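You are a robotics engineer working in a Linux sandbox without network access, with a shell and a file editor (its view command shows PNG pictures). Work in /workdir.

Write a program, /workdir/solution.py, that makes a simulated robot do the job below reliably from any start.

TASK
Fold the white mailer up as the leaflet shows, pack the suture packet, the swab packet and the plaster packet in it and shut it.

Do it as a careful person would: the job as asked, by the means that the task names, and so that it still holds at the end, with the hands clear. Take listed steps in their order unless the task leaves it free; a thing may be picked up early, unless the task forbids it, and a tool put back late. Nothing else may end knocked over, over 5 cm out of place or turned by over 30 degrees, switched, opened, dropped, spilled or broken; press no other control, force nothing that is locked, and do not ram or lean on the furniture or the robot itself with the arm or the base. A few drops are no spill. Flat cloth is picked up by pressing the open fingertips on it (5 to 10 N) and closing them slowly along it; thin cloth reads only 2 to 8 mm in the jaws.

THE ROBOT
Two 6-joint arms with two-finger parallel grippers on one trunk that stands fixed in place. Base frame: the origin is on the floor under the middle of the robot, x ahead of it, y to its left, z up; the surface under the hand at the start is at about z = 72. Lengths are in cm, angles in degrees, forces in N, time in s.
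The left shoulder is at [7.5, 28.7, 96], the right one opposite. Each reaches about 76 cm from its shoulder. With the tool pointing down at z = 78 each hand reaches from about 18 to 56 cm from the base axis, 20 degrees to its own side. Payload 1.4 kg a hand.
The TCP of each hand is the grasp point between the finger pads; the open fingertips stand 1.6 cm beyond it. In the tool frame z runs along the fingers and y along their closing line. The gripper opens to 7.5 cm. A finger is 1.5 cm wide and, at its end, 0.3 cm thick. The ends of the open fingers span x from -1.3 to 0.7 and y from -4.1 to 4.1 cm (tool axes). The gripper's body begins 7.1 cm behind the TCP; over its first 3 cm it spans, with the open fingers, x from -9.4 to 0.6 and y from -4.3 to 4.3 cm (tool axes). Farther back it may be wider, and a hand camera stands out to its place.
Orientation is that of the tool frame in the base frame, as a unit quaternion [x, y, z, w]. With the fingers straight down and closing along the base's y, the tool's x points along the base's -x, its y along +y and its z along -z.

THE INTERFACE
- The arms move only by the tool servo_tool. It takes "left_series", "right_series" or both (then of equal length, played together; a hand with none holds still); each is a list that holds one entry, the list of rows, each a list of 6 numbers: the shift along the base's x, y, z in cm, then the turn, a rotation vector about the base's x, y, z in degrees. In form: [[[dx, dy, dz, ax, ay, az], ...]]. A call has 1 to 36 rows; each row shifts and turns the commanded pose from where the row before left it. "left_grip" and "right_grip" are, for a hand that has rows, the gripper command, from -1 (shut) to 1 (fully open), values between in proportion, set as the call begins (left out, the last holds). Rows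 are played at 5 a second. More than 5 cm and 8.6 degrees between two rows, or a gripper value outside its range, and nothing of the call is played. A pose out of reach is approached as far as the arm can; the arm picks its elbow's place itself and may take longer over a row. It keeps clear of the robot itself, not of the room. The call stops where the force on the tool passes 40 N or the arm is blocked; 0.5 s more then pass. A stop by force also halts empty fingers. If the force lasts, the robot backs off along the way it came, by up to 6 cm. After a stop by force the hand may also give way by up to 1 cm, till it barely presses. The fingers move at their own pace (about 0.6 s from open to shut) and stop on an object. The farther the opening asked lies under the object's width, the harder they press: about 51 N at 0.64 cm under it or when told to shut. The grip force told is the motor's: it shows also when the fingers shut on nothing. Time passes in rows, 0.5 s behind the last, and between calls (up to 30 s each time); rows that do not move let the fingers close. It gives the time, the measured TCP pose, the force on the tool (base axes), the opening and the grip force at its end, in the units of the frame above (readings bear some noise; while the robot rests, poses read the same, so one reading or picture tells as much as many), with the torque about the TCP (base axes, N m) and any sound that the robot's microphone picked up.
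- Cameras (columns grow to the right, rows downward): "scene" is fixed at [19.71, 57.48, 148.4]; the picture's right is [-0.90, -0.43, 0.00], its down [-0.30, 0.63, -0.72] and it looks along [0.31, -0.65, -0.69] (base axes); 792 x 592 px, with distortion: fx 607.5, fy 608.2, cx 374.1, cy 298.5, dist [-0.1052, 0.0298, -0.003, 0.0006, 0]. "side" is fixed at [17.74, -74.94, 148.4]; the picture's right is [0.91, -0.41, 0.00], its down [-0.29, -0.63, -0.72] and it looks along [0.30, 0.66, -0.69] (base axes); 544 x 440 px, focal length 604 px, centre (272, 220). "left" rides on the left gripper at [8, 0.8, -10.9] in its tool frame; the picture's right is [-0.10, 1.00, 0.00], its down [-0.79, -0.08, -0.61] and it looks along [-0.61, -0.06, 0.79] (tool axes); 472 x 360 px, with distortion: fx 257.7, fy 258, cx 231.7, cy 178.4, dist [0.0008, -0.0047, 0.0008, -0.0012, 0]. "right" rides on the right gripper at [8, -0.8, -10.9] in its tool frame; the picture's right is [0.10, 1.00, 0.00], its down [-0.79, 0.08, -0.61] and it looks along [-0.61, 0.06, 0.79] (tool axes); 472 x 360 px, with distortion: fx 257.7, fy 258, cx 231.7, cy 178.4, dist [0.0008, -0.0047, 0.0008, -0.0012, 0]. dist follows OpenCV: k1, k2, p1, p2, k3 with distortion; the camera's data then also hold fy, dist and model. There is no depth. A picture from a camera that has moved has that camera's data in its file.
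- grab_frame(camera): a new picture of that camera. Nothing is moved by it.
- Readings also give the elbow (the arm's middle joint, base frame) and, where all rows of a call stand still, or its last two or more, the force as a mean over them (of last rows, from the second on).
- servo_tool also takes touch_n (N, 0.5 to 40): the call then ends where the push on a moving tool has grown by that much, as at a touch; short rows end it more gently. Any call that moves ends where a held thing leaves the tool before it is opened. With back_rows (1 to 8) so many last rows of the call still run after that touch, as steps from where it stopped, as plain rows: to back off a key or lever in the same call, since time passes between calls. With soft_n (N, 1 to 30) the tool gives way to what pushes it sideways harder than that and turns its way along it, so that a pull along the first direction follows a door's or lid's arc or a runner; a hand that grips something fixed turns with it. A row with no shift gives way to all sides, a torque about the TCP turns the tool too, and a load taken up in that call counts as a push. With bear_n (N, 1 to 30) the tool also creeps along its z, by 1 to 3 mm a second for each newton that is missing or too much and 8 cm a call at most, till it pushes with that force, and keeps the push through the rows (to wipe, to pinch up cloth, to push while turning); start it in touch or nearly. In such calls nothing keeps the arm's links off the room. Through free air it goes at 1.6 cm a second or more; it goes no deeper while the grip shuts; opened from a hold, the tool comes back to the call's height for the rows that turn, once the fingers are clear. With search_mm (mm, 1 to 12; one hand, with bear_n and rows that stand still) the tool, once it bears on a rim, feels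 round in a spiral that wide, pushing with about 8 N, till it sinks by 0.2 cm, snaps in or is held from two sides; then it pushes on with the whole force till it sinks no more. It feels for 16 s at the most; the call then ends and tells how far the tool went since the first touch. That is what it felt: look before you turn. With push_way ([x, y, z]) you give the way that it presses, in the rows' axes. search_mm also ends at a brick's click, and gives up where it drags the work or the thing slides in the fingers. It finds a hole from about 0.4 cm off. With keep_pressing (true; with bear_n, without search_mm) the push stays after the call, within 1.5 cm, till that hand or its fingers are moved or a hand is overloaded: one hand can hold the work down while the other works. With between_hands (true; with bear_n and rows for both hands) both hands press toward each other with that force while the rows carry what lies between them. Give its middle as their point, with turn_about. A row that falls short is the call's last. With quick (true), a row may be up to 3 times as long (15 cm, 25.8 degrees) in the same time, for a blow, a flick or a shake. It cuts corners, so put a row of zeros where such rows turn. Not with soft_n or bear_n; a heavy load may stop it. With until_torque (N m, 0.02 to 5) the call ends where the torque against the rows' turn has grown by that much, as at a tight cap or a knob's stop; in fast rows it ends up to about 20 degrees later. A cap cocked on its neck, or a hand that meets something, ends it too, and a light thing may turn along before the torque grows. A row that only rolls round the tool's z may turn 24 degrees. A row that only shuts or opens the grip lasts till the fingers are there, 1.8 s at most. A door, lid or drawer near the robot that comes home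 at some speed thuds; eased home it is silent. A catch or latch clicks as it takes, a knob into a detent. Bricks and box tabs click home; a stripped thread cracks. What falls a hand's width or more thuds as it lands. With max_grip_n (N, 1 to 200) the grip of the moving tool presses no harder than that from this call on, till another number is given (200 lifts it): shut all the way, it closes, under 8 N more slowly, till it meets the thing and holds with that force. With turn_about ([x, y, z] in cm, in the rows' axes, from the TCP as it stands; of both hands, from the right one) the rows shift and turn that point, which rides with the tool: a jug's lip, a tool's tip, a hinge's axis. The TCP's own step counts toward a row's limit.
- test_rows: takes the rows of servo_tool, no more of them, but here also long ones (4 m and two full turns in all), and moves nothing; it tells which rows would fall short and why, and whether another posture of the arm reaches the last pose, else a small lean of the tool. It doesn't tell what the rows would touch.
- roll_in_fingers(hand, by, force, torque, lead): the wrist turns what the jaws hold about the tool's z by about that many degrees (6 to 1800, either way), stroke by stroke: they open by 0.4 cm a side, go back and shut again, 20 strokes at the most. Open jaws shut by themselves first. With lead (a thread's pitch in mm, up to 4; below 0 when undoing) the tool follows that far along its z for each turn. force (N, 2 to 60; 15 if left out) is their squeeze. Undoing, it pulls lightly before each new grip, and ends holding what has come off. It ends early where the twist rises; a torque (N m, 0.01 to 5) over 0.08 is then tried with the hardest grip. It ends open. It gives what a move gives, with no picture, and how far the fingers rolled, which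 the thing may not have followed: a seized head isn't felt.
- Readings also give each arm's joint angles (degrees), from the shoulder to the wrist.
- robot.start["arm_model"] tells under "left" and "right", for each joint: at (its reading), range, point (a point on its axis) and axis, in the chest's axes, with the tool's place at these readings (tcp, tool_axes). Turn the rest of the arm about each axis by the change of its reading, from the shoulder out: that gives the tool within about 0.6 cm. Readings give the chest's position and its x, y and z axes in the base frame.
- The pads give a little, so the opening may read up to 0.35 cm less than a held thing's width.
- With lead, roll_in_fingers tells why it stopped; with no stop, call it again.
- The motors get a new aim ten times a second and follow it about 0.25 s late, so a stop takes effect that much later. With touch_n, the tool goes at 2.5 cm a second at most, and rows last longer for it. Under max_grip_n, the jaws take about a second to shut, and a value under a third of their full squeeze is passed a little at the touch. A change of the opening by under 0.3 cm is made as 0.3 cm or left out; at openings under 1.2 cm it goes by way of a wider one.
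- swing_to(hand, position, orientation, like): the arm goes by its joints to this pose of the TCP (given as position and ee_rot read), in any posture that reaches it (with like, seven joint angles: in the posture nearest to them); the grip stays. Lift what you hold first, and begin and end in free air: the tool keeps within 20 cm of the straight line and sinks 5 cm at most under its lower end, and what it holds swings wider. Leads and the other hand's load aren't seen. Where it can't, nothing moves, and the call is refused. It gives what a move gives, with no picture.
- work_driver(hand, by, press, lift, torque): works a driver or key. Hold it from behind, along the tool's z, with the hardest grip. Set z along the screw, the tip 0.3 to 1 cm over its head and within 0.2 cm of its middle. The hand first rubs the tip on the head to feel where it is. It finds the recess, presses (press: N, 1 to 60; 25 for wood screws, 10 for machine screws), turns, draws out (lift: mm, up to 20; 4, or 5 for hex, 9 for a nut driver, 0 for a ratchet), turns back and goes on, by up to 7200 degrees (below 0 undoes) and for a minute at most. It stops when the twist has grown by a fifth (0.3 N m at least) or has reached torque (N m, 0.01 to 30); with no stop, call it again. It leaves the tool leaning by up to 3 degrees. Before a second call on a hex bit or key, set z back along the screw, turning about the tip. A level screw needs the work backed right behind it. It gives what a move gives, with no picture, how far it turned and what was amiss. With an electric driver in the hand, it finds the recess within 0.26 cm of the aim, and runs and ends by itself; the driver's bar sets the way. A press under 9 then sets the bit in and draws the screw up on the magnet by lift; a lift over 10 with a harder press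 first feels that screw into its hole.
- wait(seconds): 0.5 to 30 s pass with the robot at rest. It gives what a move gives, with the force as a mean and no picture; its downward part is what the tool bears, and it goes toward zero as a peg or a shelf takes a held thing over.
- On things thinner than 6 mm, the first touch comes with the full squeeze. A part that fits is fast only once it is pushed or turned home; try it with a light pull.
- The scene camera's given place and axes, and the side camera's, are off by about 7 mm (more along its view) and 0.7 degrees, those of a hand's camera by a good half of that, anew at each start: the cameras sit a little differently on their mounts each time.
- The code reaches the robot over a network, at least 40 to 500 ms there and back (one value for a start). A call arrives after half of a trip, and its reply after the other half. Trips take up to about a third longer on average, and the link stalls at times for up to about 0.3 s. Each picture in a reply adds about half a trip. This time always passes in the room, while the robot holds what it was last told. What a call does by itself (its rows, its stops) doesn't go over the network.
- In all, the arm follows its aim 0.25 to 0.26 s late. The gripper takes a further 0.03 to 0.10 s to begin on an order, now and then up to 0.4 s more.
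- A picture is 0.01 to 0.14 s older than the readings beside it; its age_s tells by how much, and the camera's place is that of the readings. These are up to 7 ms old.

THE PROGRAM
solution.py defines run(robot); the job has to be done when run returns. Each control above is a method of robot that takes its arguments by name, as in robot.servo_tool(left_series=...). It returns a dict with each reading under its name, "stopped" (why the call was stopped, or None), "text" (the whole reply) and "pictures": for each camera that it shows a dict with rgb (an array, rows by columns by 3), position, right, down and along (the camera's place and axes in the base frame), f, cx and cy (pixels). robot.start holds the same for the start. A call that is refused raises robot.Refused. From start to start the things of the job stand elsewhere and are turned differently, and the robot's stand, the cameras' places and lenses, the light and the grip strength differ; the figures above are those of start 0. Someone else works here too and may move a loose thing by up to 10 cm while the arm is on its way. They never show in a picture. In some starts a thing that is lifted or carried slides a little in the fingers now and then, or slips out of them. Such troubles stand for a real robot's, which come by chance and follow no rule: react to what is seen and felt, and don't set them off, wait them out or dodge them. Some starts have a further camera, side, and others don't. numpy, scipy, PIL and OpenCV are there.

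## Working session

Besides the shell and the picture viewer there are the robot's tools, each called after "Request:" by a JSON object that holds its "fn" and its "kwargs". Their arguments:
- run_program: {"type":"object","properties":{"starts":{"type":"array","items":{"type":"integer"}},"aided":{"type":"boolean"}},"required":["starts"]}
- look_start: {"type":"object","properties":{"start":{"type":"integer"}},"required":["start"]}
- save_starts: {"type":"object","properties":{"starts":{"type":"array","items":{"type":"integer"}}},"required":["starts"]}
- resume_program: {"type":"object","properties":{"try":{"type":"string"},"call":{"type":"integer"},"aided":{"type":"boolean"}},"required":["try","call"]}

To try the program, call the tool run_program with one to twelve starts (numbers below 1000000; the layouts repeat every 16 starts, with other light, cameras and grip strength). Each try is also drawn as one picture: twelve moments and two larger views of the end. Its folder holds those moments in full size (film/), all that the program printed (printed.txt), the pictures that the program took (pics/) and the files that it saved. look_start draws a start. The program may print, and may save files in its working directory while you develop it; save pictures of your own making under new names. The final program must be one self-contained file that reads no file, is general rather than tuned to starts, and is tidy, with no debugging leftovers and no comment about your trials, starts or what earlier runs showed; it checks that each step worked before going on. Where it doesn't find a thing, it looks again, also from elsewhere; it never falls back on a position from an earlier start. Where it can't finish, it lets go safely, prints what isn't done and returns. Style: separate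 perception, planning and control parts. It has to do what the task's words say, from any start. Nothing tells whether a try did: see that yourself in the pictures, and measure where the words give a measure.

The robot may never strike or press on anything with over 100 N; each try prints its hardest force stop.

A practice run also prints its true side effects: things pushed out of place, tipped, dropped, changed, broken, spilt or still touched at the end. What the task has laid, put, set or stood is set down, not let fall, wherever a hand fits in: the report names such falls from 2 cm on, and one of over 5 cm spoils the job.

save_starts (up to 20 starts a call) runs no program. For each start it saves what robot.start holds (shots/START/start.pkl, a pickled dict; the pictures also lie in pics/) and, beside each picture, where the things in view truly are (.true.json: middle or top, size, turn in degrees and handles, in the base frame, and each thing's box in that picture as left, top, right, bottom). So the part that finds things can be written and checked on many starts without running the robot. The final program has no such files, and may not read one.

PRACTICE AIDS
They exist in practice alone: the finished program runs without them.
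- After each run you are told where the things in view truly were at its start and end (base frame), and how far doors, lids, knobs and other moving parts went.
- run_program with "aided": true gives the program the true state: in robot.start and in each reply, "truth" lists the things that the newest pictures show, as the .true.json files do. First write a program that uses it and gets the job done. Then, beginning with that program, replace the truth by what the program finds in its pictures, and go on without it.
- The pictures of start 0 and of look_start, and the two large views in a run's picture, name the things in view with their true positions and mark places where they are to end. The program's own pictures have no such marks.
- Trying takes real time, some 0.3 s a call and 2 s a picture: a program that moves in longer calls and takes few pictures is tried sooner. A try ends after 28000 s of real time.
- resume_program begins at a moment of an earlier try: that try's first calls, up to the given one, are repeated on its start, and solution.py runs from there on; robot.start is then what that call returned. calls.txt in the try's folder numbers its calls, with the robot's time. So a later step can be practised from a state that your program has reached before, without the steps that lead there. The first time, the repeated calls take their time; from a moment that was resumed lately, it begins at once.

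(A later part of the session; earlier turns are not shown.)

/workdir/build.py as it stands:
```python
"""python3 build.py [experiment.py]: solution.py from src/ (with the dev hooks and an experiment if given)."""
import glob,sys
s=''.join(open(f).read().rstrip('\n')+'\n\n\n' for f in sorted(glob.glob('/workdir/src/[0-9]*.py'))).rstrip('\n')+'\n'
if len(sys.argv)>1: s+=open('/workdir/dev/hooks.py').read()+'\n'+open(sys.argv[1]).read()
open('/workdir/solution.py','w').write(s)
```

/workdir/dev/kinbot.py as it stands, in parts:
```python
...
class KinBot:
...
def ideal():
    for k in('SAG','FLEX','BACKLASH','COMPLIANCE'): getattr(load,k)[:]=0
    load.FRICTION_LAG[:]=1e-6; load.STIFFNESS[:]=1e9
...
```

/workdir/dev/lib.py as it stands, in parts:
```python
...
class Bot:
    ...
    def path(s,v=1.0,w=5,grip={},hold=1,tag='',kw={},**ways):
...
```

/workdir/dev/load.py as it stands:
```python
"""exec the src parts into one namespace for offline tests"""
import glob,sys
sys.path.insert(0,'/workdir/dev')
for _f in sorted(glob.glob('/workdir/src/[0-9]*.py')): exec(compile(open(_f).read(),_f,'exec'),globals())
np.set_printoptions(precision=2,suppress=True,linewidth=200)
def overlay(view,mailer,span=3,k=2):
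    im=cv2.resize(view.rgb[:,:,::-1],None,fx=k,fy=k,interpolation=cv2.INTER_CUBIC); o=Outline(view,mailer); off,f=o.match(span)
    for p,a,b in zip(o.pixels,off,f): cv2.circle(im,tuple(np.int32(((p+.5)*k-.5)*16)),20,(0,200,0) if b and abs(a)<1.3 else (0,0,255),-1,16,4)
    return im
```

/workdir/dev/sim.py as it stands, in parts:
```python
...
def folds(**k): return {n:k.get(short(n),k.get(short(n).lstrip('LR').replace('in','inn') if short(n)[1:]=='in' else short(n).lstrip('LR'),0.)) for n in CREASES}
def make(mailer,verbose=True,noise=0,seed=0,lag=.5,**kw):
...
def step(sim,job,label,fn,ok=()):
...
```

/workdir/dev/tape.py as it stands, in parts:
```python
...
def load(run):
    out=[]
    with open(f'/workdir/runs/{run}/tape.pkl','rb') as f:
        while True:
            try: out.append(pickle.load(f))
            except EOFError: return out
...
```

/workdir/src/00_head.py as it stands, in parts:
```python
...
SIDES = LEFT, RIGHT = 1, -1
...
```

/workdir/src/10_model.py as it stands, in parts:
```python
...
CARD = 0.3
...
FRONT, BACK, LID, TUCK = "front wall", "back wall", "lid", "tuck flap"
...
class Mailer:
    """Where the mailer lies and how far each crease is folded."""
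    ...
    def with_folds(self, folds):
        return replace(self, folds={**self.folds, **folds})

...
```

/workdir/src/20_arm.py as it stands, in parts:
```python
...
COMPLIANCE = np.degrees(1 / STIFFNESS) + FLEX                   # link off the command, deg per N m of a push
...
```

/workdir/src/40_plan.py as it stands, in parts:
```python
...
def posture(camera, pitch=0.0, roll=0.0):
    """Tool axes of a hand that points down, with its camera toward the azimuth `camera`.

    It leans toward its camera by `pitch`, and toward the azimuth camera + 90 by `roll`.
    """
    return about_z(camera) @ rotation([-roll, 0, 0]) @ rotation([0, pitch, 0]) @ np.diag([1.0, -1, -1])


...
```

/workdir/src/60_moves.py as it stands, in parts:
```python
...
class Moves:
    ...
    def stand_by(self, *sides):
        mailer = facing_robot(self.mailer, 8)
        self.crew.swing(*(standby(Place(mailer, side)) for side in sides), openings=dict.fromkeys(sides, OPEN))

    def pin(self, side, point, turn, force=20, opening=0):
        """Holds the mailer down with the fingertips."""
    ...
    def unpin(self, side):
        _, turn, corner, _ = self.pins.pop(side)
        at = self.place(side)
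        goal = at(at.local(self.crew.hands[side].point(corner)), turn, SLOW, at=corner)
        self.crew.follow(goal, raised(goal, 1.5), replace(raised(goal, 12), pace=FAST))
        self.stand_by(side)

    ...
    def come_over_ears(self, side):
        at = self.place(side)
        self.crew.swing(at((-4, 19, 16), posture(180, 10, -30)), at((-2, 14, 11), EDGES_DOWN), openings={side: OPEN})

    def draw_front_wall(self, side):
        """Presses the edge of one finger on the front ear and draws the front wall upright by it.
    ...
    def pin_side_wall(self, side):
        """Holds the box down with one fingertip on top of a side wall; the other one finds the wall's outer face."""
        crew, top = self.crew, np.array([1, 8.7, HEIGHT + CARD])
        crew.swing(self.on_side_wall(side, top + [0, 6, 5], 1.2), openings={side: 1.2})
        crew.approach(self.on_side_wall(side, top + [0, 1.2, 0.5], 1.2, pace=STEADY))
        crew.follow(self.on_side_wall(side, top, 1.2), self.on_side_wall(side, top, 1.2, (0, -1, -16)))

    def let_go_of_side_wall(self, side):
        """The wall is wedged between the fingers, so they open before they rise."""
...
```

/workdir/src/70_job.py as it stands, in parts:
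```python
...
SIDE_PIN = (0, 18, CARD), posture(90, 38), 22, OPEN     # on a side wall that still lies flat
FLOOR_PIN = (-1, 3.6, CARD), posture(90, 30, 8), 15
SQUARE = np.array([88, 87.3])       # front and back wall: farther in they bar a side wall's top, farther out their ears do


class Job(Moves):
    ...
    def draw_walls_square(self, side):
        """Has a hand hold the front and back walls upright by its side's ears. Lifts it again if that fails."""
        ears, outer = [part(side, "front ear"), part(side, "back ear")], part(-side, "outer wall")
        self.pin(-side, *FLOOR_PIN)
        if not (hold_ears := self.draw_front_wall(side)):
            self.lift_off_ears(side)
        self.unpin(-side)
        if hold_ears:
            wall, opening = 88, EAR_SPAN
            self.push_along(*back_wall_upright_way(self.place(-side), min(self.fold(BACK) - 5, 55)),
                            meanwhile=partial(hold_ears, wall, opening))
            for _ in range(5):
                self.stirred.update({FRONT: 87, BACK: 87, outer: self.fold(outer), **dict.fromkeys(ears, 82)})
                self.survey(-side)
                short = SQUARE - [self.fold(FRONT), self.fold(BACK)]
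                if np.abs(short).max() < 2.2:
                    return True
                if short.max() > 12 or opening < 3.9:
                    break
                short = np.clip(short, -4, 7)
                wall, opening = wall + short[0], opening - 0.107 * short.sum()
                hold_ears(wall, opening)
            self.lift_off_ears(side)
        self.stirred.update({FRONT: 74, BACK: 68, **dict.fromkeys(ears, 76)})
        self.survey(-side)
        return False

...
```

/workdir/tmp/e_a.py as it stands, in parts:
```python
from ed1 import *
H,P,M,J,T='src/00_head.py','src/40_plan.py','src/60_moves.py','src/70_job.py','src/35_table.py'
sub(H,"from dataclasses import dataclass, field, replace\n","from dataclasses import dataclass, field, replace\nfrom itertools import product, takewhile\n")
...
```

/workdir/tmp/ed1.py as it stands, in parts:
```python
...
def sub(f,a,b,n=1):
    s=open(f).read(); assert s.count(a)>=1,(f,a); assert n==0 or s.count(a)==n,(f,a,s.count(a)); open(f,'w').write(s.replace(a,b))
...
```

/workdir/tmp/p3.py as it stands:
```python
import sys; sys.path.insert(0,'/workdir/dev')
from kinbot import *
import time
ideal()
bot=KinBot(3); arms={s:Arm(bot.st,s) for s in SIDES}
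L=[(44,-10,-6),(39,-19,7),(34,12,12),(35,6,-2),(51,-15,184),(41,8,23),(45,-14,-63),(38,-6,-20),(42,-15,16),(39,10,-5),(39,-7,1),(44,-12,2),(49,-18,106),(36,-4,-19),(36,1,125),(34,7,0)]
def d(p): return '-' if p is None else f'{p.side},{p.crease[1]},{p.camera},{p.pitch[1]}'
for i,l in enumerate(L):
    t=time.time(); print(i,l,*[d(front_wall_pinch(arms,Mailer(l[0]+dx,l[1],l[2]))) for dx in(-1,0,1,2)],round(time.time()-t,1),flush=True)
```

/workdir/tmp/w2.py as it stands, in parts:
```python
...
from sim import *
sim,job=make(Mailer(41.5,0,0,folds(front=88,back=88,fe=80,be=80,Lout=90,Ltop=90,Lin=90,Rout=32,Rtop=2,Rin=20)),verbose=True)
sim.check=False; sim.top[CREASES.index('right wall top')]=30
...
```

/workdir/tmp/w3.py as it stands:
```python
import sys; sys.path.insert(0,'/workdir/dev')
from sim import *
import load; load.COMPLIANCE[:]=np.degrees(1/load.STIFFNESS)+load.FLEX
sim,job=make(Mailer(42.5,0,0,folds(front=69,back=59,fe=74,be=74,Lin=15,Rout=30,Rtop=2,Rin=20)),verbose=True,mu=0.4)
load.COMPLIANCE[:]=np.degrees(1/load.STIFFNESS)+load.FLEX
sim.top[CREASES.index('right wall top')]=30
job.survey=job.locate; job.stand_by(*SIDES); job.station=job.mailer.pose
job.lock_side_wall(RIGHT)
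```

```bash
cd /workdir/tmp && sed -i 's/Rin=20)),verbose=True)/Rin=20)),verbose=True,mu=0.4)/' w3.py && (timeout 500 python3 w3.py > w3.out 2>&1 &) ; timeout 400 python3 p3.py; cut -c1-190 w3.out | head -60
```

```text
0 (44, -10, -6) -1,5.5,90,30 -1,5.5,90,30 -1,5.5,90,30 -1,5.5,90,30 0.8
1 (39, -19, 7) -1,-5.5,90,30 -1,-5.5,90,30 -1,-5.5,90,30 -1,-5.5,90,30 0.9
2 (34, 12, 12) - - 1,-5.5,90,20 1,-5.5,90,20 0.6
3 (35, 6, -2) - - 1,5.5,90,20 1,5.5,90,20 0.8
4 (51, -15, 184) - - - - 1.0
5 (41, 8, 23) 1,5.5,90,20 1,5.5,90,20 1,5.5,90,20 1,5.5,90,20 1.0
6 (45, -14, -63) -1,5.5,90,20 -1,5.5,90,20 -1,5.5,90,20 -1,5.5,90,20 1.0
7 (38, -6, -20) -1,-5.5,90,20 -1,5.5,90,20 -1,5.5,90,20 -1,5.5,90,20 0.8
8 (42, -15, 16) -1,-5.5,90,30 - - - 0.9
9 (39, 10, -5) 1,5.5,90,30 -1,5.5,90,30 -1,5.5,90,30 -1,5.5,90,30 0.8
10 (39, -7, 1) -1,5.5,90,20 1,5.5,90,30 1,5.5,90,30 1,5.5,90,30 0.9
11 (44, -12, 2) -1,-5.5,90,30 -1,-5.5,90,30 - - 1.0
12 (49, -18, 106) -1,-5.5,270,20 -1,-5.5,270,20 -1,-5.5,270,20 -1,-5.5,270,20 1.1
13 (36, -4, -19) -1,-5.5,90,20 -1,-5.5,90,20 -1,-5.5,90,20 -1,5.5,90,20 0.7
14 (36, 1, 125) 1,5.5,270,20 1,5.5,270,20 -1,-5.5,270,20 -1,-5.5,270,20 0.7
15 (34, 7, 0) - - - 1,5.5,90,20 0.6
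2 t10 box 42.5 0.0 -0.0 | back=56 |  
6 t18 box 42.5 0.0 0.0 | Rout=24 | r.cam>Rin:0.2 r.fa0>floor:11.7 r.fb0>floor:6.3 
7 t22 box 42.5 0.0 0.0 |  | r.cam>Rin:0.1 r.fa0>floor:12.1 r.fb0>floor:6.6 
8 t23 box 42.5 0.0 0.0 | front=80 Lfe=66 | r.cam>Rin:0.1 r.fa0>floor:12.1 r.fb0>floor:6.6 l.fa1>Lfe:6.3 
9 t25 box 42.5 0.0 0.0 | front=93 Lfe=72 Rout=2 | l.fa1>Lfe:14.0 r.cam>Rin:0.1 r.fa0>floor:12.9 r.fb0>floor:7.2 
10 t28 box 42.5 0.0 0.1 | back=54 | l.fa1>Lfe:13.9 r.fa0>floor:11.6 r.fb0>floor:6.3 
11 t30 box 42.5 0.0 0.1 |  | l.fa1>Lfe:14.0 
12 t34 box 42.5 0.0 0.1 |  | l.fa1>Lfe:14.0 
13 t41 box 42.5 -0.0 0.2 | back=73 Lfe=76 | l.fa1>Lfe:14.6 r.fa1>tuck:0.4 
14 t44 box 42.4 -0.0 0.0 | back=90 | l.fa1>Lfe:14.8 r.fa1>tuck:0.7 l.fb2>Lwing:0.3 l.fb3>Lwing:0.3 
15 t46 box 42.2 -0.1 -1.3 TILT2 | front=91 Lbe=77 Lout=2 Lwing=-4 Rout=12 | l.fa1>Lfe:16.8 l.fb2>Lwing:1.3 l.fb3>Lwing:1.3 r.fa1>tuck:1.6 l.fb0>Lbe:8.0 
16 t49 box 42.2 -0.1 -1.3 | Lbe=75 Lwing=-2 | l.fa1>Lfe:9.8 l.fb2>Lwing:0.5 l.fb3>Lwing:0.5 l.fb0>Lbe:8.1 l.fb1>Lbe:1.7 
17 t54 box 42.2 -0.1 -1.3 |  | l.fa1>Lfe:11.4 l.fb2>Lwing:0.5 l.fb3>Lwing:0.5 l.fb0>Lbe:6.8 l.fb1>Lbe:2.1 
18 t55 box 42.2 -0.1 -1.3 | front=88 back=87 Lout=0 Rout=23 | l.fa1>Lfe:10.1 l.fb0>Lbe:4.6 l.fb1>Lbe:4.4 
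19 t60 box 42.2 -0.1 -1.3 | Rfe=76 | l.fa1>Lfe:10.5 l.fb0>Lbe:4.6 l.fb1>Lbe:7.4 l.fb2>Lwing:0.2 l.fb3>Lwing:0.2 
20 t61 box 42.2 -0.1 -1.3 |  | l.fa1>Lfe:8.1 l.fb2>Lwing:0.2 l.fb3>Lwing:0.2 l.fb0>Lbe:3.6 l.fb1>Lbe:6.5 
21 t65 box 42.2 -0.1 -1.3 | Lfe=78 Lbe=79 Rfe=82 Rbe=82 Rout=38 Rtop=7 Rin=26 | l.fa1>Lfe:8.3 l.fb2>Lwing:0.3 l.fb3>Lwing:0.3 l.fb0>Lbe:8.8 l.fb1>Lbe:6.8 r.fa2>Rin:0.2 r.fa0>Rin:1.8 
22 t68 box 42.2 -0.1 -1.3 | Lfe=73 Lbe=75 Rfe=90 Rbe=90 Rout=90 Rtop=14 Rin=33 | l.fa1>Lfe:10.3 l.fb2>Lwing:0.5 l.fb3>Lwing:0.5 l.fb0>Lbe:6.5 l.fb1>Lbe:6.9 r.fa0>Rin:2.4 r.fb0>Rout:4.7 
23 t70 box 42.2 -0.1 -1.3 | Rout=83 Rtop=80 Rin=46 | l.fa1>Lfe:7.2 l.fb2>Lwing:0.4 l.fb3>Lwing:0.4 l.fb0>Lbe:3.9 l.fb1>Lbe:6.7 r.fa0>Rin:10.7 r.fb0>Rout:3.1 
24 t71 box 42.2 -0.1 -1.3 | Rtop=83 | l.fa1>Lfe:7.3 l.fb2>Lwing:0.5 l.fb3>Lwing:0.5 l.fb0>Lbe:3.9 l.fb1>Lbe:7.8 r.fa0>Rin:18.1 r.fa1>Rin:12.9 r.fb0>Rout:11.1 
25 t74 box 42.2 -0.1 -1.3 | Rout=87 Rtop=90 Rin=48 | l.fa1>Lfe:7.3 l.fb2>Lwing:0.5 l.fb3>Lwing:0.5 l.fb0>Lbe:5.7 l.fb1>Lbe:7.7 r.fa0>Rin:18.9 r.fa1>Rin:10.3 r.fb0>Rout:7.7 
26 t77 box 42.2 -0.1 -1.3 | front=91 back=89 Rout=89 Rtop=104 | l.fa1>Lfe:6.6 l.fb2>Lwing:0.5 l.fb3>Lwing:0.5 l.fb0>Lbe:6.0 l.fb1>Lbe:7.1 r.fa0>Rin:2.5 r.fb0>Rout:2.3 r.fb1>Rout:0.2 r.fb2>Ro
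27 t78 box 42.2 -0.1 -1.3 | Rtop=110 Rin=55 | l.fa1>Lfe:6.7 l.fb2>Lwing:0.5 l.fb3>Lwing:0.5 l.fb0>Lbe:6.1 l.fb1>Lbe:5.2 r.fa0>Rin:5.0 r.fb0>Rout:3.0 r.fb1>Rout:2.5 r.fb2>Rout:0.8 
28 t78 box 42.2 -0.1 -1.3 | Rtop=100 Rin=72 | l.fa1>Lfe:7.0 l.fb2>Lwing:0.5 l.fb3>Lwing:0.5 l.fb0>Lbe:6.0 l.fb1>Lbe:7.7 r.fa0>Rin:5.2 r.fb0>Rout:2.7 r.fb1>Rout:2.1 r.fb2>Rout:1.0 
29 t80 box 42.2 -0.1 -1.3 | Rtop=90 Rin=90 | l.fa1>Lfe:7.1 l.fb2>Lwing:0.5 l.fb3>Lwing:0.5 l.fb0>Lbe:4.4 l.fb1>Lbe:6.6 r.fa0>Rin:0.5 r.fa1>Rin:2.7 r.fa2>Rin:3.1 r.fb0>Rout:0.3 r.fb1>Rout:4.4
30 t81 box 42.2 -0.1 -1.3 |  | l.fa1>Lfe:7.3 l.fb2>Lwing:0.5 l.fb3>Lwing:0.5 l.fb0>Lbe:4.4 l.fb1>Lbe:6.5 
31 t82 box 42.2 -0.1 -1.3 |  | l.fa1>Lfe:7.3 l.fb2>Lwing:0.5 l.fb3>Lwing:0.5 l.fb0>Lbe:4.5 l.fb1>Lbe:6.5 r.fa1>Rin:4.9 r.fa2>Rin:4.3 r.fb0>Rout:1.9 r.fb1>Rout:6.4 r.fb2>Rout:2.7 
32 t84 box 42.2 -0.2 -1.3 |  | l.fa1>Lfe:11.0 l.fb2>Lwing:0.7 l.fb3>Lwing:0.7 l.fb0>Lbe:5.1 l.fb1>Lbe:6.5 r.fa1>Rin:5.0 r.fa2>Rin:8.8 r.fb0>Rout:2.5 r.fb1>Rout:5.6 r.fb2>Rout:2.9 r.fa2>front
33 t85 box 42.2 -0.2 -1.3 |  | l.fa1>Lfe:11.0 l.fb2>Lwing:0.6 l.fb3>Lwing:0.6 l.fb0>Lbe:5.0 l.fb1>Lbe:2.8 r.fa2>front:5.1 r.fa1>Rin:2.5 r.fa2>Rin:8.3 r.fb0>Rout:3.7 r.fb1>Rout:5.4 r.fb2>Rout
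34 t86 box 42.1 -0.2 -1.5 |  | l.fa1>Lfe:10.8 l.fb2>Lwing:0.6 l.fb3>Lwing:0.6 l.fb0>Lbe:6.4 l.fb1>Lbe:3.6 r.fa2>front:2.4 
35 t87 box 42.1 -0.2 -1.5 |  | l.fa1>Lfe:6.8 l.fb2>Lwing:0.5 l.fb3>Lwing:0.5 l.fb0>Lbe:7.0 l.fb1>Lbe:4.1 
36 t89 box 42.1 -0.2 -1.4 |  | l.fa1>Lfe:6.2 l.fb2>Lwing:0.6 l.fb3>Lwing:0.6 l.fb0>Lbe:7.2 l.fb1>Lbe:4.2 r.fa1>Rin:4.2 r.fa2>Rin:4.2 r.fb1>Rout:4.5 r.fb2>Rout:3.3 r.fa0>Rin:0.4 
37 t90 box 42.1 -0.2 -1.5 | Lbe=77 | l.fa1>Lfe:15.8 l.fb2>Lwing:0.7 l.fb3>Lwing:0.7 l.fb0>Lbe:8.3 l.fb1>Lbe:4.2 r.fa0>Rin:0.2 r.fa1>Rin:4.1 r.fa2>Rin:7.1 r.fb1>Rout:4.8 r.fb2>Rout:4.5 r.fa2>
38 t91 box 42.1 -0.2 -1.5 |  | l.fa1>Lfe:10.3 l.fb2>Lwing:0.6 l.fb3>Lwing:0.6 l.fb0>Lbe:5.6 l.fb1>Lbe:2.0 r.fa2>front:5.7 r.fa1>Rin:2.4 r.fa2>Rin:6.9 r.fb1>Rout:6.1 r.fb2>Rout:2.8 r.fb0>Rout
39 t93 box 42.1 -0.2 -1.7 |  | l.fa1>Lfe:8.1 l.fb2>Lwing:0.6 l.fb3>Lwing:0.6 l.fb0>Lbe:9.6 l.fb1>Lbe:1.6 
40 t96 box 42.1 -0.2 -1.8 | Lbe=80 | l.fa1>Lfe:9.7 l.fb2>Lwing:0.6 l.fb3>Lwing:0.6 l.fb0>Lbe:9.9 l.fb1>Lbe:3.1 r.fb0>Rout:1.9 
41 t98 box 42.1 -0.2 -1.8 |  | l.fa1>Lfe:6.7 l.fb2>Lwing:0.6 l.fb3>Lwing:0.6 l.fb0>Lbe:10.0 l.fb1>Lbe:2.5 r.fa0>Rtop:11.4 r.fb0>Rout:3.7 
42 t99 box 42.1 -0.2 -1.7 |  | l.fa1>Lfe:6.2 l.fb2>Lwing:0.6 l.fb3>Lwing:0.6 l.fb0>Lbe:9.8 l.fb1>Lbe:2.0 r.fa0>Rtop:33.0 r.fb0>Rout:16.5 
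43 t103 box 42.1 -0.2 -1.7 |  | l.fa1>Lfe:6.7 l.fb2>Lwing:0.6 l.fb3>Lwing:0.6 l.fb0>Lbe:9.9 l.fb1>Lbe:1.9 r.fa0>Rtop:25.7 r.fb0>Rout:8.9 r.fa1>Rtop:2.0 r.fa0>Rin:1.5 r.fa1>Rin:1.4 
44 t105 box 42.1 -0.2 -1.8 |  | l.fa1>Lfe:6.4 l.fb2>Lwing:0.5 l.fb3>Lwing:0.5 l.fb0>Lbe:10.0 l.fb1>Lbe:2.0 
45 t106 box 42.1 -0.2 -1.8 |  | l.fa1>Lfe:6.6 l.fb2>Lwing:0.5 l.fb3>Lwing:0.5 l.fb0>Lbe:9.8 l.fb1>Lbe:1.8 
46 t107 box 42.1 -0.2 -1.8 |  | l.fa1>Lfe:6.8 l.fb2>Lwing:0.5 l.fb3>Lwing:0.5 l.fb0>Lbe:9.7 l.fb1>Lbe:1.8 
47 t108 box 42.1 -0.2 -1.6 |  | l.fa1>Lfe:6.9 l.fb2>Lwing:0.6 l.fb3>Lwing:0.6 l.fb0>Lbe:9.7 l.fb1>Lbe:1.8 r.fa1>Rin:3.1 r.fa2>Rin:4.6 r.fb0>Rout:1.1 r.fb1>Rout:4.3 r.fb2>Rout:1.9 
48 t109 box 42.1 -0.2 -1.6 |  | l.fa1>Lfe:7.1 l.fb2>Lwing:0.5 l.fb3>Lwing:0.5 l.fb0>Lbe:9.4 l.fb1>Lbe:1.6 
49 t111 box 42.1 -0.2 -1.6 |  | l.fa1>Lfe:7.2 l.fb2>Lwing:0.6 l.fb3>Lwing:0.6 l.fb0>Lbe:9.5 l.fb1>Lbe:1.6 r.fa1>Rin:4.7 r.fa2>Rin:4.3 r.fb0>Rout:0.8 r.fb1>Rout:4.8 r.fb2>Rout:4.1 r.fa0>Rin:0
50 t112 box 42.1 -0.2 -1.6 |  | l.fa1>Lfe:10.7 l.fb2>Lwing:0.7 l.fb3>Lwing:0.7 l.fb0>Lbe:9.9 l.fb1>Lbe:2.1 r.fa0>Rin:0.3 r.fa1>Rin:4.0 r.fa2>Rin:7.8 r.fb1>Rout:7.9 r.fb2>Rout:4.3 r.fa2>front
51 t114 box 42.1 -0.2 -1.6 |  | l.fa1>Lfe:10.5 l.fb2>Lwing:0.6 l.fb3>Lwing:0.6 l.fb0>Lbe:7.0 l.fb1>Lbe:1.2 r.fa2>front:5.1 r.fa1>Rin:3.3 r.fa2>Rin:8.5 r.fb0>Rout:2.3 r.fb1>Rout:5.4 r.fb2>Rou
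52 t115 box 42.1 -0.2 -1.8 |  | l.fa1>Lfe:10.0 l.fb2>Lwing:0.5 l.fb3>Lwing:0.5 l.fb0>Lbe:8.2 l.fb1>Lbe:1.8 r.fa2>front:2.2 
53 t116 box 42.1 -0.2 -1.8 |  | l.fa1>Lfe:7.1 l.fb2>Lwing:0.5 l.fb3>Lwing:0.5 l.fb0>Lbe:9.2 l.fb1>Lbe:2.1 
54 t117 box 42.1 -0.2 -1.6 |  | l.fa1>Lfe:5.9 l.fb2>Lwing:0.6 l.fb3>Lwing:0.6 l.fb0>Lbe:9.7 l.fb1>Lbe:2.3 r.fa1>Rin:4.2 r.fa2>Rin:4.3 r.fb0>Rout:0.5 r.fb1>Rout:5.5 r.fb2>Rout:3.1 
55 t119 box 42.1 -0.2 -1.6 |  | l.fa1>Lfe:10.9 l.fb2>Lwing:0.7 l.fb3>Lwing:0.7 l.fb0>Lbe:9.4 l.fb1>Lbe:2.1 r.fa0>Rin:0.2 r.fa1>Rin:5.7 r.fa2>Rin:7.2 r.fb1>Rout:5.8 r.fb2>Rout:3.4 r.fa2>front
56 t120 box 42.1 -0.2 -1.6 |  | l.fa1>Lfe:11.4 l.fb2>Lwing:0.5 l.fb3>Lwing:0.5 l.fb0>Lbe:7.2 l.fb1>Lbe:0.6 r.fa2>front:6.5 r.fa1>Rin:2.4 r.fa2>Rin:8.4 r.fb0>Rout:3.5 r.fb1>Rout:5.6 r.fb2>Rou
57 t121 box 42.1 -0.2 -1.9 |  | l.fa1>Lfe:9.7 l.fb2>Lwing:0.5 l.fb3>Lwing:0.5 l.fb0>Lbe:8.6 l.fb1>Lbe:1.5 
58 t125 box 42.1 -0.2 -1.9 | Lfe=76 Lbe=82 | l.fa1>Lfe:8.4 l.fb2>Lwing:0.5 l.fb3>Lwing:0.5 l.fb0>Lbe:12.6 l.fb1>Lbe:1.9 r.fb0>Rout:2.0 
59 t126 box 42.1 -0.2 -1.9 | Lfe=73 | l.fa1>Lfe:7.1 l.fb2>Lwing:0.5 l.fb3>Lwing:0.5 l.fb0>Lbe:11.2 l.fb1>Lbe:2.3 r.fa0>Rtop:11.3 r.fb0>Rout:3.7 
60 t128 box 42.1 -0.2 -1.9 |  | l.fa1>Lfe:5.9 l.fb2>Lwing:0.5 l.fb3>Lwing:0.5 l.fb0>Lbe:9.9 l.fb1>Lbe:2.3 r.fa0>Rtop:32.8 r.fb0>Rout:16.1 
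61 t131 box 42.1 -0.2 -1.9 |  | l.fa1>Lfe:6.6 l.fb2>Lwing:0.5 l.fb3>Lwing:0.5 l.fb0>Lbe:10.1 l.fb1>Lbe:2.1 r.fa0>Rtop:29.5 r.fb0>Rout:8.9 r.fa1>Rtop:2.2 r.fa0>Rin:1.5 r.fa1>Rin:1.5 
62 t133 box 42.1 -0.2 -1.9 |  | l.fa1>Lfe:5.7 l.fb2>Lwing:0.4 l.fb3>Lwing:0.4 l.fb0>Lbe:10.6 l.fb1>Lbe:2.0 
63 t134 box 42.1 -0.2 -1.9 |  | l.fa1>Lfe:5.8 l.fb2>Lwing:0.4 l.fb3>Lwing:0.4 l.fb0>Lbe:10.5 l.fb1>Lbe:1.9 
64 t135 box 42.1 -0.2 -1.9 |  | l.fa1>Lfe:6.1 l.fb2>Lwing:0.4 l.fb3>Lwing:0.4 l.fb0>Lbe:10.5 l.fb1>Lbe:1.8 
```

```bash
cd /workdir && cat > tmp/ed2.py <<'EOF'
from ed1 import *
sub('src/70_job.py','FLOOR_PIN = (-1, 3.6, CARD), posture(90, 30, 8), 15\n','FLOOR_PIN = (-1, 3.6, CARD), posture(90, 30, 8), 15\nSTEEP_PIN = (0, 2.5, CARD), posture(90, 12), 15         # clear of a side wall that is half raised\n')
sub('src/70_job.py','        self.pin(-side, *FLOOR_PIN)\n','        self.pin(-side, *STEEP_PIN)\n')
EOF
PYTHONPATH=tmp python3 tmp/ed2.py; cd tmp; cat > w5.py <<'EOF'
import sys; sys.path.insert(0,'/workdir/dev')
from sim import *
import load
def trial(state,front=67,noise=0,seed=0):
    sim,job=make(Mailer(42.5,0,0,folds(front=front,back=59,fe=74,be=74,Lin=15,**state)),verbose=False,mu=.4,noise=noise,seed=seed)
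    load.COMPLIANCE[:]=np.degrees(1/load.STIFFNESS)+load.FLEX
    job.survey=job.locate; job.stand_by(*SIDES); job.come_over_ears(LEFT); R=[]
    def go():
        job.pin(RIGHT,*STEEP_PIN); R.append(job.draw_front_wall(LEFT)); job.unpin(RIGHT)
    step(sim,job,f'f{front} n{noise}',go,ok=('r>floor',)); print('   ->',bool(R and R[0]),flush=True)
trial(dict(Rout=30,Rtop=2,Rin=20)); trial(dict(Rout=50,Rtop=42,Rin=66),76); trial(dict(Rout=30,Rtop=2,Rin=20),60)
for k in range(4): trial(dict(Rout=30,Rtop=2,Rin=20),65,.3,k)
EOF
(timeout 560 python3 w5.py > w5.out 2>&1 &); timeout 560 python3 r3.py 2 3 4 8 11 15 14 | cut -c1-330; cut -c1-260 w5.out
```

```text
2 t356 x41 p13 pla->60,-26 drag1 pin1,-5.5,90,20 slide1>0 p13 p13 p25 {} box 0.8 ('fa3', 'lid')
3 t325 x41 drag1 pin1,5.5,90,20 slide1>0 p13 p13 p13 {} box 0.8 ('fa3', 'lid')
4 t405 x41 p13 sut->59,34 p13 swa->60,26 drag-1 pin-1,-5.5,90,20 slide1>-87 slide-1>0 p13 p25 p13 {} box 0.7 ('fa3', 'lid')
8 t361 x41 p13 sut->40,34 p13 swa->56,27 drag-1 pin-1,-5.5,90,30 slide1>0 p13 p13 p13 {} box 0.8 ('fa3', 'lid')
moving the swab packet aside: there is no free spot for the swab packet
moving the swab packet aside: there is no free spot for the swab packet
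moving the swab packet aside: there is no free spot for the swab packet
moving the swab packet aside: there is no free spot for the swab packet
11 t191 x42 p13 sut->54,34 p13 p13 p13 p13 FAIL moving the swab packet aside {} box 3 (None, None)
15 t353 x41 p13 pla->56,-27 drag1 pin1,5.5,90,20 slide1>0 p13 p13 p13 {} box 0.8 ('fa3', 'lid')
14 t365 x41 p13 sut->60,35 p13 swa->50,36 pin1,5.5,270,20 slide1>0 p25 p13 p13 {} box 0.6 ('fa3', 'lid')
f67 n0 [4-11] t32 box 42.5 -0.0 0 front=93(67..93) Lfe=73(64..74) Rout=3(3..29) | l>Lfe:14@9
   -> True
f76 n0 [4-11] t31 box 42.5 -0.0 0 front=94(76..94) Lfe=77(63..77) Rfe=89(74..89) | l>Lfe:15@9
   -> True
f60 n0 [4-11] t32 box 42.5 -0.0 0 front=91(60..91) Lfe=73(65..74) Rout=11(11..29) | l>Lfe:14@9
   -> True
f65 n0.3 [4-11] t32 box 42.5 -0.0 0 front=92(65..92) Lfe=72(63..74) Rout=8(8..29) | l>Lfe:14@9
   -> True
f65 n0.3 [4-11] t32 box 42.5 -0.0 0 front=90(65..90) Lfe=77(67..77) Rout=16(16..29) | l>Lfe:14@9
   -> True
f65 n0.3 [4-11] t32 box 42.5 -0.0 0 front=92(65..92) Lfe=78(69..78) Rout=9(9..29) | l>Lfe:14@9
   -> True
f65 n0.3 [4-11] t32 box 42.5 -0.0 0 front=91(65..91) Lfe=80(69..80) Rout=13(13..29) | l>Lfe:14@9
   -> True
```

```bash
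cd /workdir/tmp && (timeout 500 python3 r3.py 3 w | cut -c1-400 &) ; cat > w6.py <<'EOF'
import sys; sys.path.insert(0,'/workdir/dev')
from sim import *
import load
for k,noise in((0,0),(1,.3),(2,.3)):
    sim,job=make(Mailer(42.5,0,0,folds(front=90,back=90,fe=90,be=90,Lout=90,Ltop=90,Lin=90,Rout=90,Rtop=90,Rin=90)),verbose=False,noise=noise,seed=k)
    load.COMPLIANCE[:]=np.degrees(1/load.STIFFNESS)+load.FLEX
    job.survey=job.locate; job.stand_by(*SIDES)
    step(sim,job,'pin',lambda:job.pin_side_wall(RIGHT)); step(sim,job,'go',lambda:job.let_go_of_side_wall(RIGHT))
EOF
timeout 400 python3 w6.py | cut -c1-250; wait; sleep 20
```

```text
pin [2-4] t12 box 42.5 0.0 0 | r>Rtop:16@4
go [5-9] t21 box 42.5 0.1 0 | r>Rtop:13@5
pin [2-4] t12 box 42.6 0.3 0 | r>Rtop:19@4
go [5-9] t21 box 42.6 0.4 -0 | r>Rtop:13@5 r>Rout:8@5
pin [2-4] t12 box 42.5 0.0 0 | r>Rtop:16@4
go [5-9] t21 box 42.5 0.1 -0 | r>Rtop:13@5
3 t1852 x42 drag1 pin1,5.5,90,20 slide1>0 slide1>0 p13 p13 p13 FAIL shutting the lid {('lock_side_wall', 'fb0', 'fb3'): 1.0, ('lock_side_wall', 'fb0', 'fb2'): 0.9, ('lock_side_wall', 'fb2', 'fb2'): 1.3, ('lock_side_wall', 'fb2', 'fb3'): 1.3, ('lock_side_wall', 'fb2', 'fa2'): 1.4} box 9 ()
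```

```bash
cd /workdir/tmp && grep -n "guard" ../dev/kinbot.py ../dev/sim.py | cut -c1-260; cat > k1.py <<'EOF'
import sys; sys.path.insert(0,'/workdir/dev')
from kinbot import *
ideal()
for pin in (((0,2.5,CARD),posture(90,12),15),((0,4,CARD),posture(90,15),15),((0,4.5,CARD),posture(90,12),15)):
    bot=KinBot(3); job=Job(bot); job.mailer=Mailer(42.5,0,0).with_folds({FRONT:67,BACK:59,'left front ear':74}); job.stand_by(*SIDES); job.come_over_ears(LEFT)
    bot.label='pin'; job.pin(RIGHT,*pin); bot.label='draw'; job.draw_front_wall(LEFT); bot.label='unpin'; job.unpin(RIGHT)
    print(pin[0],{k:float(v) for k,v in bot.guard.items() if v<3.5})
EOF
python3 k1.py | cut -c1-600
```

```text
../dev/kinbot.py:1:"""Kinematic stand-in: no physics, checks reach and guard distances, records the hands' hulls."""
../dev/kinbot.py:10:        s.t=0; s.n=0; s.check=check; s.trace=[]; s.guard={}; s.label=''; s.start=dict(s.st,**s.reply())
../dev/kinbot.py:30:                    if w[1]: k=(s.label,w[1],w[2]); s.guard[k]=min(s.guard.get(k,9),round(w[0],1))
../dev/sim.py:53:        s.n=0; s.film=[]; s.touch={}; s.guard=[]; s.tick(); s.start=dict(ST,**s.reply())
../dev/sim.py:91:        s.n+=1; s.touch={}; s.guard=[]; H=[h for h in s.arm if h+'_series' in a]; n=len(a[H[0]+'_series'][0]); worst=[(9,),(9,),(9,)]; more={}
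../dev/sim.py:111:        s.guard=[f'GUARD {w[0]:.1f} {w[1]} {w[2]}' for w in worst if w[0]<2.5]
../dev/sim.py:115:        s.n+=1; s.touch={}; s.guard=[]
../dev/sim.py:142:        if verbose and (ch or sim.touch or sim.guard): print(f"{sim.n} t{r['t']:.0f} box {m.x:.1f} {m.y:.1f} {m.yaw:.1f}{' TILT%.0f'%sim.tilt if sim.tilt>2 else ''} |",' '.join(f'{short(n)}={v:.0f}' for n,v in ch.items()),'|',' '.join(f'{k}:{
../dev/sim.py:154:        for g in sim.guard: _,d,*w=g.split(); w='-'.join(w); G[w]=min(G.get(w,(9,)),(float(d),sim.n))
(0, 2.5, 0.3) {('draw', 'fb0', 'fa3'): 1.3, ('draw', 'fb0', 'fb3'): 1.3, ('draw', 'fb0', 'fb2'): 1.3, ('unpin', 'fb0', 'fb2'): 1.4, ('unpin', 'fb0', 'fb3'): 1.6}
(0, 4, 0.3) {}
(0, 4.5, 0.3) {}
```

```bash
cd /workdir && sed -i 's/STEEP_PIN = (0, 2.5, CARD), posture(90, 12), 15         #/STEEP_PIN = (0, 4.2, CARD), posture(90, 13), 15         #/' src/70_job.py && grep -n STEEP_PIN src/70_job.py && cd tmp && sed -i '$d' w5.py && timeout 300 python3 w5.py | cut -c1-200; cd .. && python3 build.py dev/e8.py && rm -rf tmp/src_ctx18 && cp -r src tmp/src_ctx18
```

```text
7:STEEP_PIN = (0, 4.2, CARD), posture(90, 13), 15         # clear of a side wall that is half raised
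268:        self.pin(-side, *STEEP_PIN)
f67 n0 [4-11] t31 box 42.5 -0.0 0 front=93(67..93) Lfe=73(64..74) Rout=4(4..29) | l>Lfe:14@9
   -> True
f76 n0 [4-11] t31 box 42.5 -0.0 0 front=94(76..94) Lfe=77(63..77) Rfe=89(74..89) | l>Lfe:15@9
   -> True
f60 n0 [4-11] t31 box 42.5 -0.0 0 front=91(60..91) Lfe=73(65..74) Rout=11(11..29) | l>Lfe:14@9
   -> True
```

Request:
{"fn": "run_program", "kwargs": {"starts": [64,65,66,68,70,72,73,75,76,77,78,79], "aided": true}}

```text
start 64: the program ran to its end; ended at 1662 s after 663 calls; force stops 0; side effects: none; picture: runs/055_start64/film.png
truly, at the start (base frame, cm): white mailer middle [43.9, -9.8, 72.1], turned -96.0 degrees; suture packet middle [37.3, 21.8, 72.8], turned -168.0 degrees; white mailer inside top [44.3, -9.9, 72.3], turned -96.0 degrees; swab packet middle [52.5, 19.5, 72.8], turned -168.0 degrees; plaster packet middle [55.4, -38.9, 72.8], turned -78.0 degrees; white mailer left front ear middle [36.9, 2.4, 72.1], turned to -0.0 degrees (shut 90.0, open 0.0); white mailer right front ear middle [34.3, -20.2, 72.1], turned to -0.0 degrees (shut 90.0, open 0.0); white mailer left wall top middle [45.7, 6.1, 72.1], turned to 0.0 degrees (shut 90.0, open 0.0); white mailer left inner wall middle [46.1, 9.5, 72.1], turned to 0.0 degrees (shut 90.0, open 0.0); white mailer left outer wall middle [45.4, 2.6, 72.1], turned to -0.0 degrees (shut 90.0, open 0.0); white mailer right outer wall middle [42.5, -22.3, 72.1], turned to -0.0 degrees (shut 90.0, open 0.0); white mailer right wall top middle [42.1, -25.7, 72.1], turned to 0.0 degrees (shut 90.0, open 0.0); white mailer front wall middle [35.5, -8.9, 72.1], turned to 0.0 degrees (shut 90.0, open 0.0); white mailer right inner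 wall middle [41.8, -29.1, 72.1], turned to 0.0 degrees (shut 90.0, open 0.0); white mailer right back ear middle [51.0, -22.1, 72.1], turned to 0.0 degrees (shut 90.0, open 0.0); white mailer left back ear middle [53.6, 0.5, 72.1], turned to 0.0 degrees (shut 90.0, open 0.0)
truly, at the end (base frame, cm): white mailer middle [43.1, -1.0, 72.1], turned -89.0 degrees; white mailer inside top [43.5, -1.0, 72.3], turned -89.0 degrees; swab packet middle [44.4, -0.3, 74.7], turned 91.0 degrees; plaster packet middle [44.4, -0.9, 76.3], turned 92.0 degrees; suture hank middle [38.8, 41.1, 75.7], turned -90.0 degrees; hank block middle [38.8, 48.5, 73.4], turned -90.0 degrees; white mailer right wall top middle [43.2, -10.0, 78.4], turned to 94.1 degrees (shut 90.0, open 0.0); white mailer right front ear middle [40.2, -10.1, 75.2], turned to 89.5 degrees (shut 90.0, open 0.0); white mailer left wall top middle [42.9, 8.0, 78.4], turned to 93.5 degrees (shut 90.0, open 0.0); white mailer right outer wall middle [43.2, -10.3, 75.3], turned to 89.6 degrees (shut 90.0, open 0.0); white mailer right inner wall middle [43.2, -9.6, 75.3], turned to 85.2 degrees (shut 90.0, open 0.0); white mailer left front ear middle [39.9, 8.0, 75.2], turned to 89.5 degrees (shut 90.0, open 0.0); white mailer right lid wing middle [43.3, -9.1, 75.9], turned to 92.5 degrees (shut 90.0, open 0.0); white mailer left outer wall middle [42.9, 8.4, 75.3], turned to 89.6 degrees (shut 90.0, open 0.0); white mailer right back ear middle [46.2, -9.9, 75.1], turned to 89.5 degrees (shut 90.0, open 0.0); white mailer left inner wall middle [42.9, 7.6, 75.3], turned to 85.9 degrees (shut 90.0, open 0.0)
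truly, parts that move: white mailer left front ear turns from 90 (shut) to 0 (open) degrees: -0 at the start, -0 to 142.6 on the way, 89.5 at the end; white mailer right front ear turns from 90 (shut) to 0 (open) degrees: -0 at the start, -0.4 to 147.8 on the way, 89.5 at the end; white mailer left wall top turns from 90 (shut) to 0 (open) degrees: 0 at the start, -5.3 to 94.8 on the way, 93.5 at the end; white mailer left inner wall turns from 90 (shut) to 0 (open) degrees: 0 at the start, -0.1 to 109.4 on the way, 85.9 at the end; white mailer left outer wall turns from 90 (shut) to 0 (open) degrees: -0 at the start, -1.6 to 90.4 on the way, 89.6 at the end; white mailer right outer wall turns from 90 (shut) to 0 (open) degrees: -0 at the start, -4.1 to 90.5 on the way, 89.6 at the end; white mailer right wall top turns from 90 (shut) to 0 (open) degrees: 0 at the start, -5.4 to 94.8 on the way, 94.1 at the end; white mailer front wall turns from 90 (shut) to 0 (open) degrees: 0 at the start, 0 to 128.7 on the way, 89.2 at the end
moving the swab packet aside: the swab packet is not in the fingers
locking a side wall: the walls don't come square
DONE

start 65: the program ran to its end; ended at 2019 s after 858 calls; force stops 2, the hardest at 40 N; side effects: none; picture: runs/055_start65/film.png
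truly, at the start (base frame, cm): white mailer middle [38.6, -18.8, 72.1], turned -83.0 degrees; suture packet middle [59.6, 19.8, 72.8], turned -78.0 degrees; white mailer inside top [39.0, -18.8, 72.3], turned -83.0 degrees; swab packet middle [58.6, 2.9, 72.8], turned 59.0 degrees; plaster packet middle [53.3, -44.8, 72.8], turned -49.0 degrees; suture hank middle [33.8, 45.1, 75.7], turned -90.0 degrees; suture hank middle [33.8, 42.1, 75.7], turned -90.0 degrees; suture hank middle [33.8, 48.1, 75.7], turned -90.0 degrees; suture hank middle [33.8, 39.1, 75.7], turned -90.0 degrees; suture hank middle [33.8, 51.1, 75.7], turned -90.0 degrees; suture hank middle [33.8, 36.1, 75.7], turned -90.0 degrees; hank block middle [33.8, 43.5, 73.4], turned -90.0 degrees; domed lid middle [48.3, 45.0, 75.5], turned -90.0 degrees; white mailer front wall middle [30.2, -19.8, 72.1], turned to 0.0 degrees (shut 90.0, open 0.0); white mailer right front ear middle [31.6, -31.1, 72.1], turned to -0.0 degrees (shut 90.0, open 0.0); white mailer right outer wall middle [40.1, -31.2, 72.1], turned to -0.0 degrees (shut 90.0, open 0.0)
truly, at the end (base frame, cm): white mailer middle [42.6, -3.8, 72.2], turned -92.0 degrees; suture packet middle [57.1, 26.7, 72.8], turned 0.0 degrees; white mailer inside top [43.0, -3.8, 72.3], turned -92.0 degrees; swab packet middle [59.0, 35.1, 72.8], turned -178.0 degrees; plaster packet middle [53.3, -44.8, 72.8], turned -49.0 degrees; white mailer right inner wall middle [42.1, -16.4, 79.3], turned to 66.0 degrees (shut 90.0, open 0.0); white mailer right wall top middle [42.0, -18.0, 76.5], turned to 19.2 degrees (shut 90.0, open 0.0); white mailer right front ear middle [38.3, -13.0, 75.7], turned to 79.1 degrees (shut 90.0, open 0.0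); white mailer right outer wall middle [42.1, -15.5, 74.2], turned to 40.4 degrees (shut 90.0, open 0.0); domed lid middle [48.3, 45.0, 75.5], turned -90.0 degrees; white mailer right lid wing middle [52.3, -14.6, 82.7], turned to 0.0 degrees (shut 90.0, open 0.0); white mailer left inner wall middle [43.3, 15.6, 72.9], turned to 14.6 degrees (shut 90.0, open 0.0); white mailer right back ear middle [46.9, -14.0, 75.8], turned to 62.5 degrees (shut 90.0, open 0.0); white mailer left wall top middle [43.2, 12.2, 72.2], turned to -0.6 degrees (shut 90.0, open 0.0); white mailer left front ear middle [38.9, 6.3, 75.6], turned to 68.1 degrees (shut 90.0, open 0.0); white mailer front wall middle [36.4, -3.5, 75.2], turned to 75.1 degrees (shut 90.0, open 0.0)
truly, parts that move: white mailer front wall turns from 90 (shut) to 0 (open) degrees: 0 at the start, 0 to 134.1 on the way, 75.1 at the end; white mailer right front ear turns from 90 (shut) to 0 (open) degrees: -0 at the start, -0.5 to 147.5 on the way, 79.1 at the end; white mailer right outer wall turns from 90 (shut) to 0 (open) degrees: -0 at the start, -3.3 to 90.4 on the way, 40.4 at the end; white mailer right wall top turns from 90 (shut) to 0 (open) degrees: 0 at the start, -14.9 to 69.8 on the way, 19.2 at the end; white mailer right inner wall turns from 90 (shut) to 0 (open) degrees: 0 at the start, 0 to 141.2 on the way, 66 at the end; white mailer left inner wall turns from 90 (shut) to 0 (open) degrees: 0 at the start, 0 to 51.9 on the way, 14.6 at the end; white mailer left wall top turns from 90 (shut) to 0 (open) degrees: 0 at the start, -5.3 to 0.2 on the way, -0.6 at the end; white mailer left outer wall turns from 90 (shut) to 0 (open) degrees: -0 at the start, -1.5 to 1.4 on the way, 0.3 at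 the end
locking a side wall: stopped in row 2 (right hand): the force on the tool passed its limit at 40 N (the readings are from after the stop); the commanded pose is now the measured one
locking a side wall: the walls don't come square
locking a side wall: stopped in row 2 (right hand): the force on the tool passed its limit at 40 N (the readings are from after the stop); the commanded pose is now the measured one
GAVE UP dev time limit

start 66: the program ran to its end; ended at 1928 s after 835 calls; force stops 0; side effects: none; picture: runs/055_start66/film.png
truly, at the start (base frame, cm): white mailer middle [34.4, 11.7, 72.1], turned -78.0 degrees; suture packet middle [40.5, 43.8, 72.8], turned 6.0 degrees; white mailer inside top [34.8, 11.7, 72.3], turned -78.0 degrees; swab packet middle [51.6, 38.7, 72.8], turned -119.0 degrees; plaster packet middle [37.2, -29.3, 72.8], turned -15.0 degrees; white mailer left wall top middle [31.1, 27.3, 72.1], turned to 0.0 degrees (shut 90.0, open 0.0); white mailer left inner wall middle [30.3, 30.6, 72.1], turned to 0.0 degrees (shut 90.0, open 0.0); white mailer left outer wall middle [31.8, 23.9, 72.1], turned to -0.0 degrees (shut 90.0, open 0.0); white mailer left back ear middle [40.2, 24.5, 72.1], turned to 0.0 degrees (shut 90.0, open 0.0); white mailer right front ear middle [28.6, -1.2, 72.1], turned to -0.0 degrees (shut 90.0, open 0.0); white mailer left front ear middle [23.8, 21.0, 72.1], turned to -0.0 degrees (shut 90.0, open 0.0); white mailer left lid wing middle [48.8, 25.5, 72.1], turned to 0.0 degrees (shut 90.0, open 0.0); white mailer right outer wall middle [37.0, -0.6, 72.1], turned to -0.0 degrees (shut 90.0, open 0.0); white mailer back wall middle [42.8, 13.5, 72.1], turned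 to -0.0 degrees (shut 90.0, open 0.0); white mailer right wall top middle [37.8, -4.0, 72.1], turned to 0.0 degrees (shut 90.0, open 0.0); white mailer right inner wall middle [38.5, -7.3, 72.1], turned to 0.0 degrees (shut 90.0, open 0.0)
truly, at the end (base frame, cm): white mailer middle [39.3, 0.7, 72.1], turned -101.0 degrees; suture packet middle [40.5, 43.8, 72.8], turned 6.0 degrees; white mailer inside top [39.7, 0.7, 72.3], turned -101.0 degrees; swab packet middle [51.6, 38.7, 72.8], turned -119.0 degrees; plaster packet middle [33.8, -34.0, 72.8], turned 0.0 degrees; suture hank middle [33.8, 51.1, 75.7], turned -90.0 degrees; white mailer right wall top middle [36.8, -12.7, 77.1], turned to 34.3 degrees (shut 90.0, open 0.0); white mailer right lid wing middle [45.3, -11.1, 83.4], turned to 0.2 degrees (shut 90.0, open 0.0); white mailer right inner wall middle [37.3, -10.0, 78.8], turned to 72.1 degrees (shut 90.0, open 0.0); suture hank middle [33.8, 54.1, 75.7], turned -90.0 degrees; white mailer left inner wall middle [42.8, 19.7, 72.9], turned to 14.5 degrees (shut 90.0, open 0.0); white mailer right outer wall middle [37.2, -10.6, 74.5], turned to 47.0 degrees (shut 90.0, open 0.0); suture hank middle [33.8, 57.1, 75.7], turned -90.0 degrees; white mailer left front ear middle [37.4, 10.7, 75.6], turned to 79.3 degrees (shut 90.0, open 0.0); white mailer right front ear middle [33.9, -7.9, 75.6], turned to 79.3 degrees (shut 90.0, open 0.0); white mailer left wall top middle [42.2, 16.4, 72.2], turned to -0.4 degrees (shut 90.0, open 0.0)
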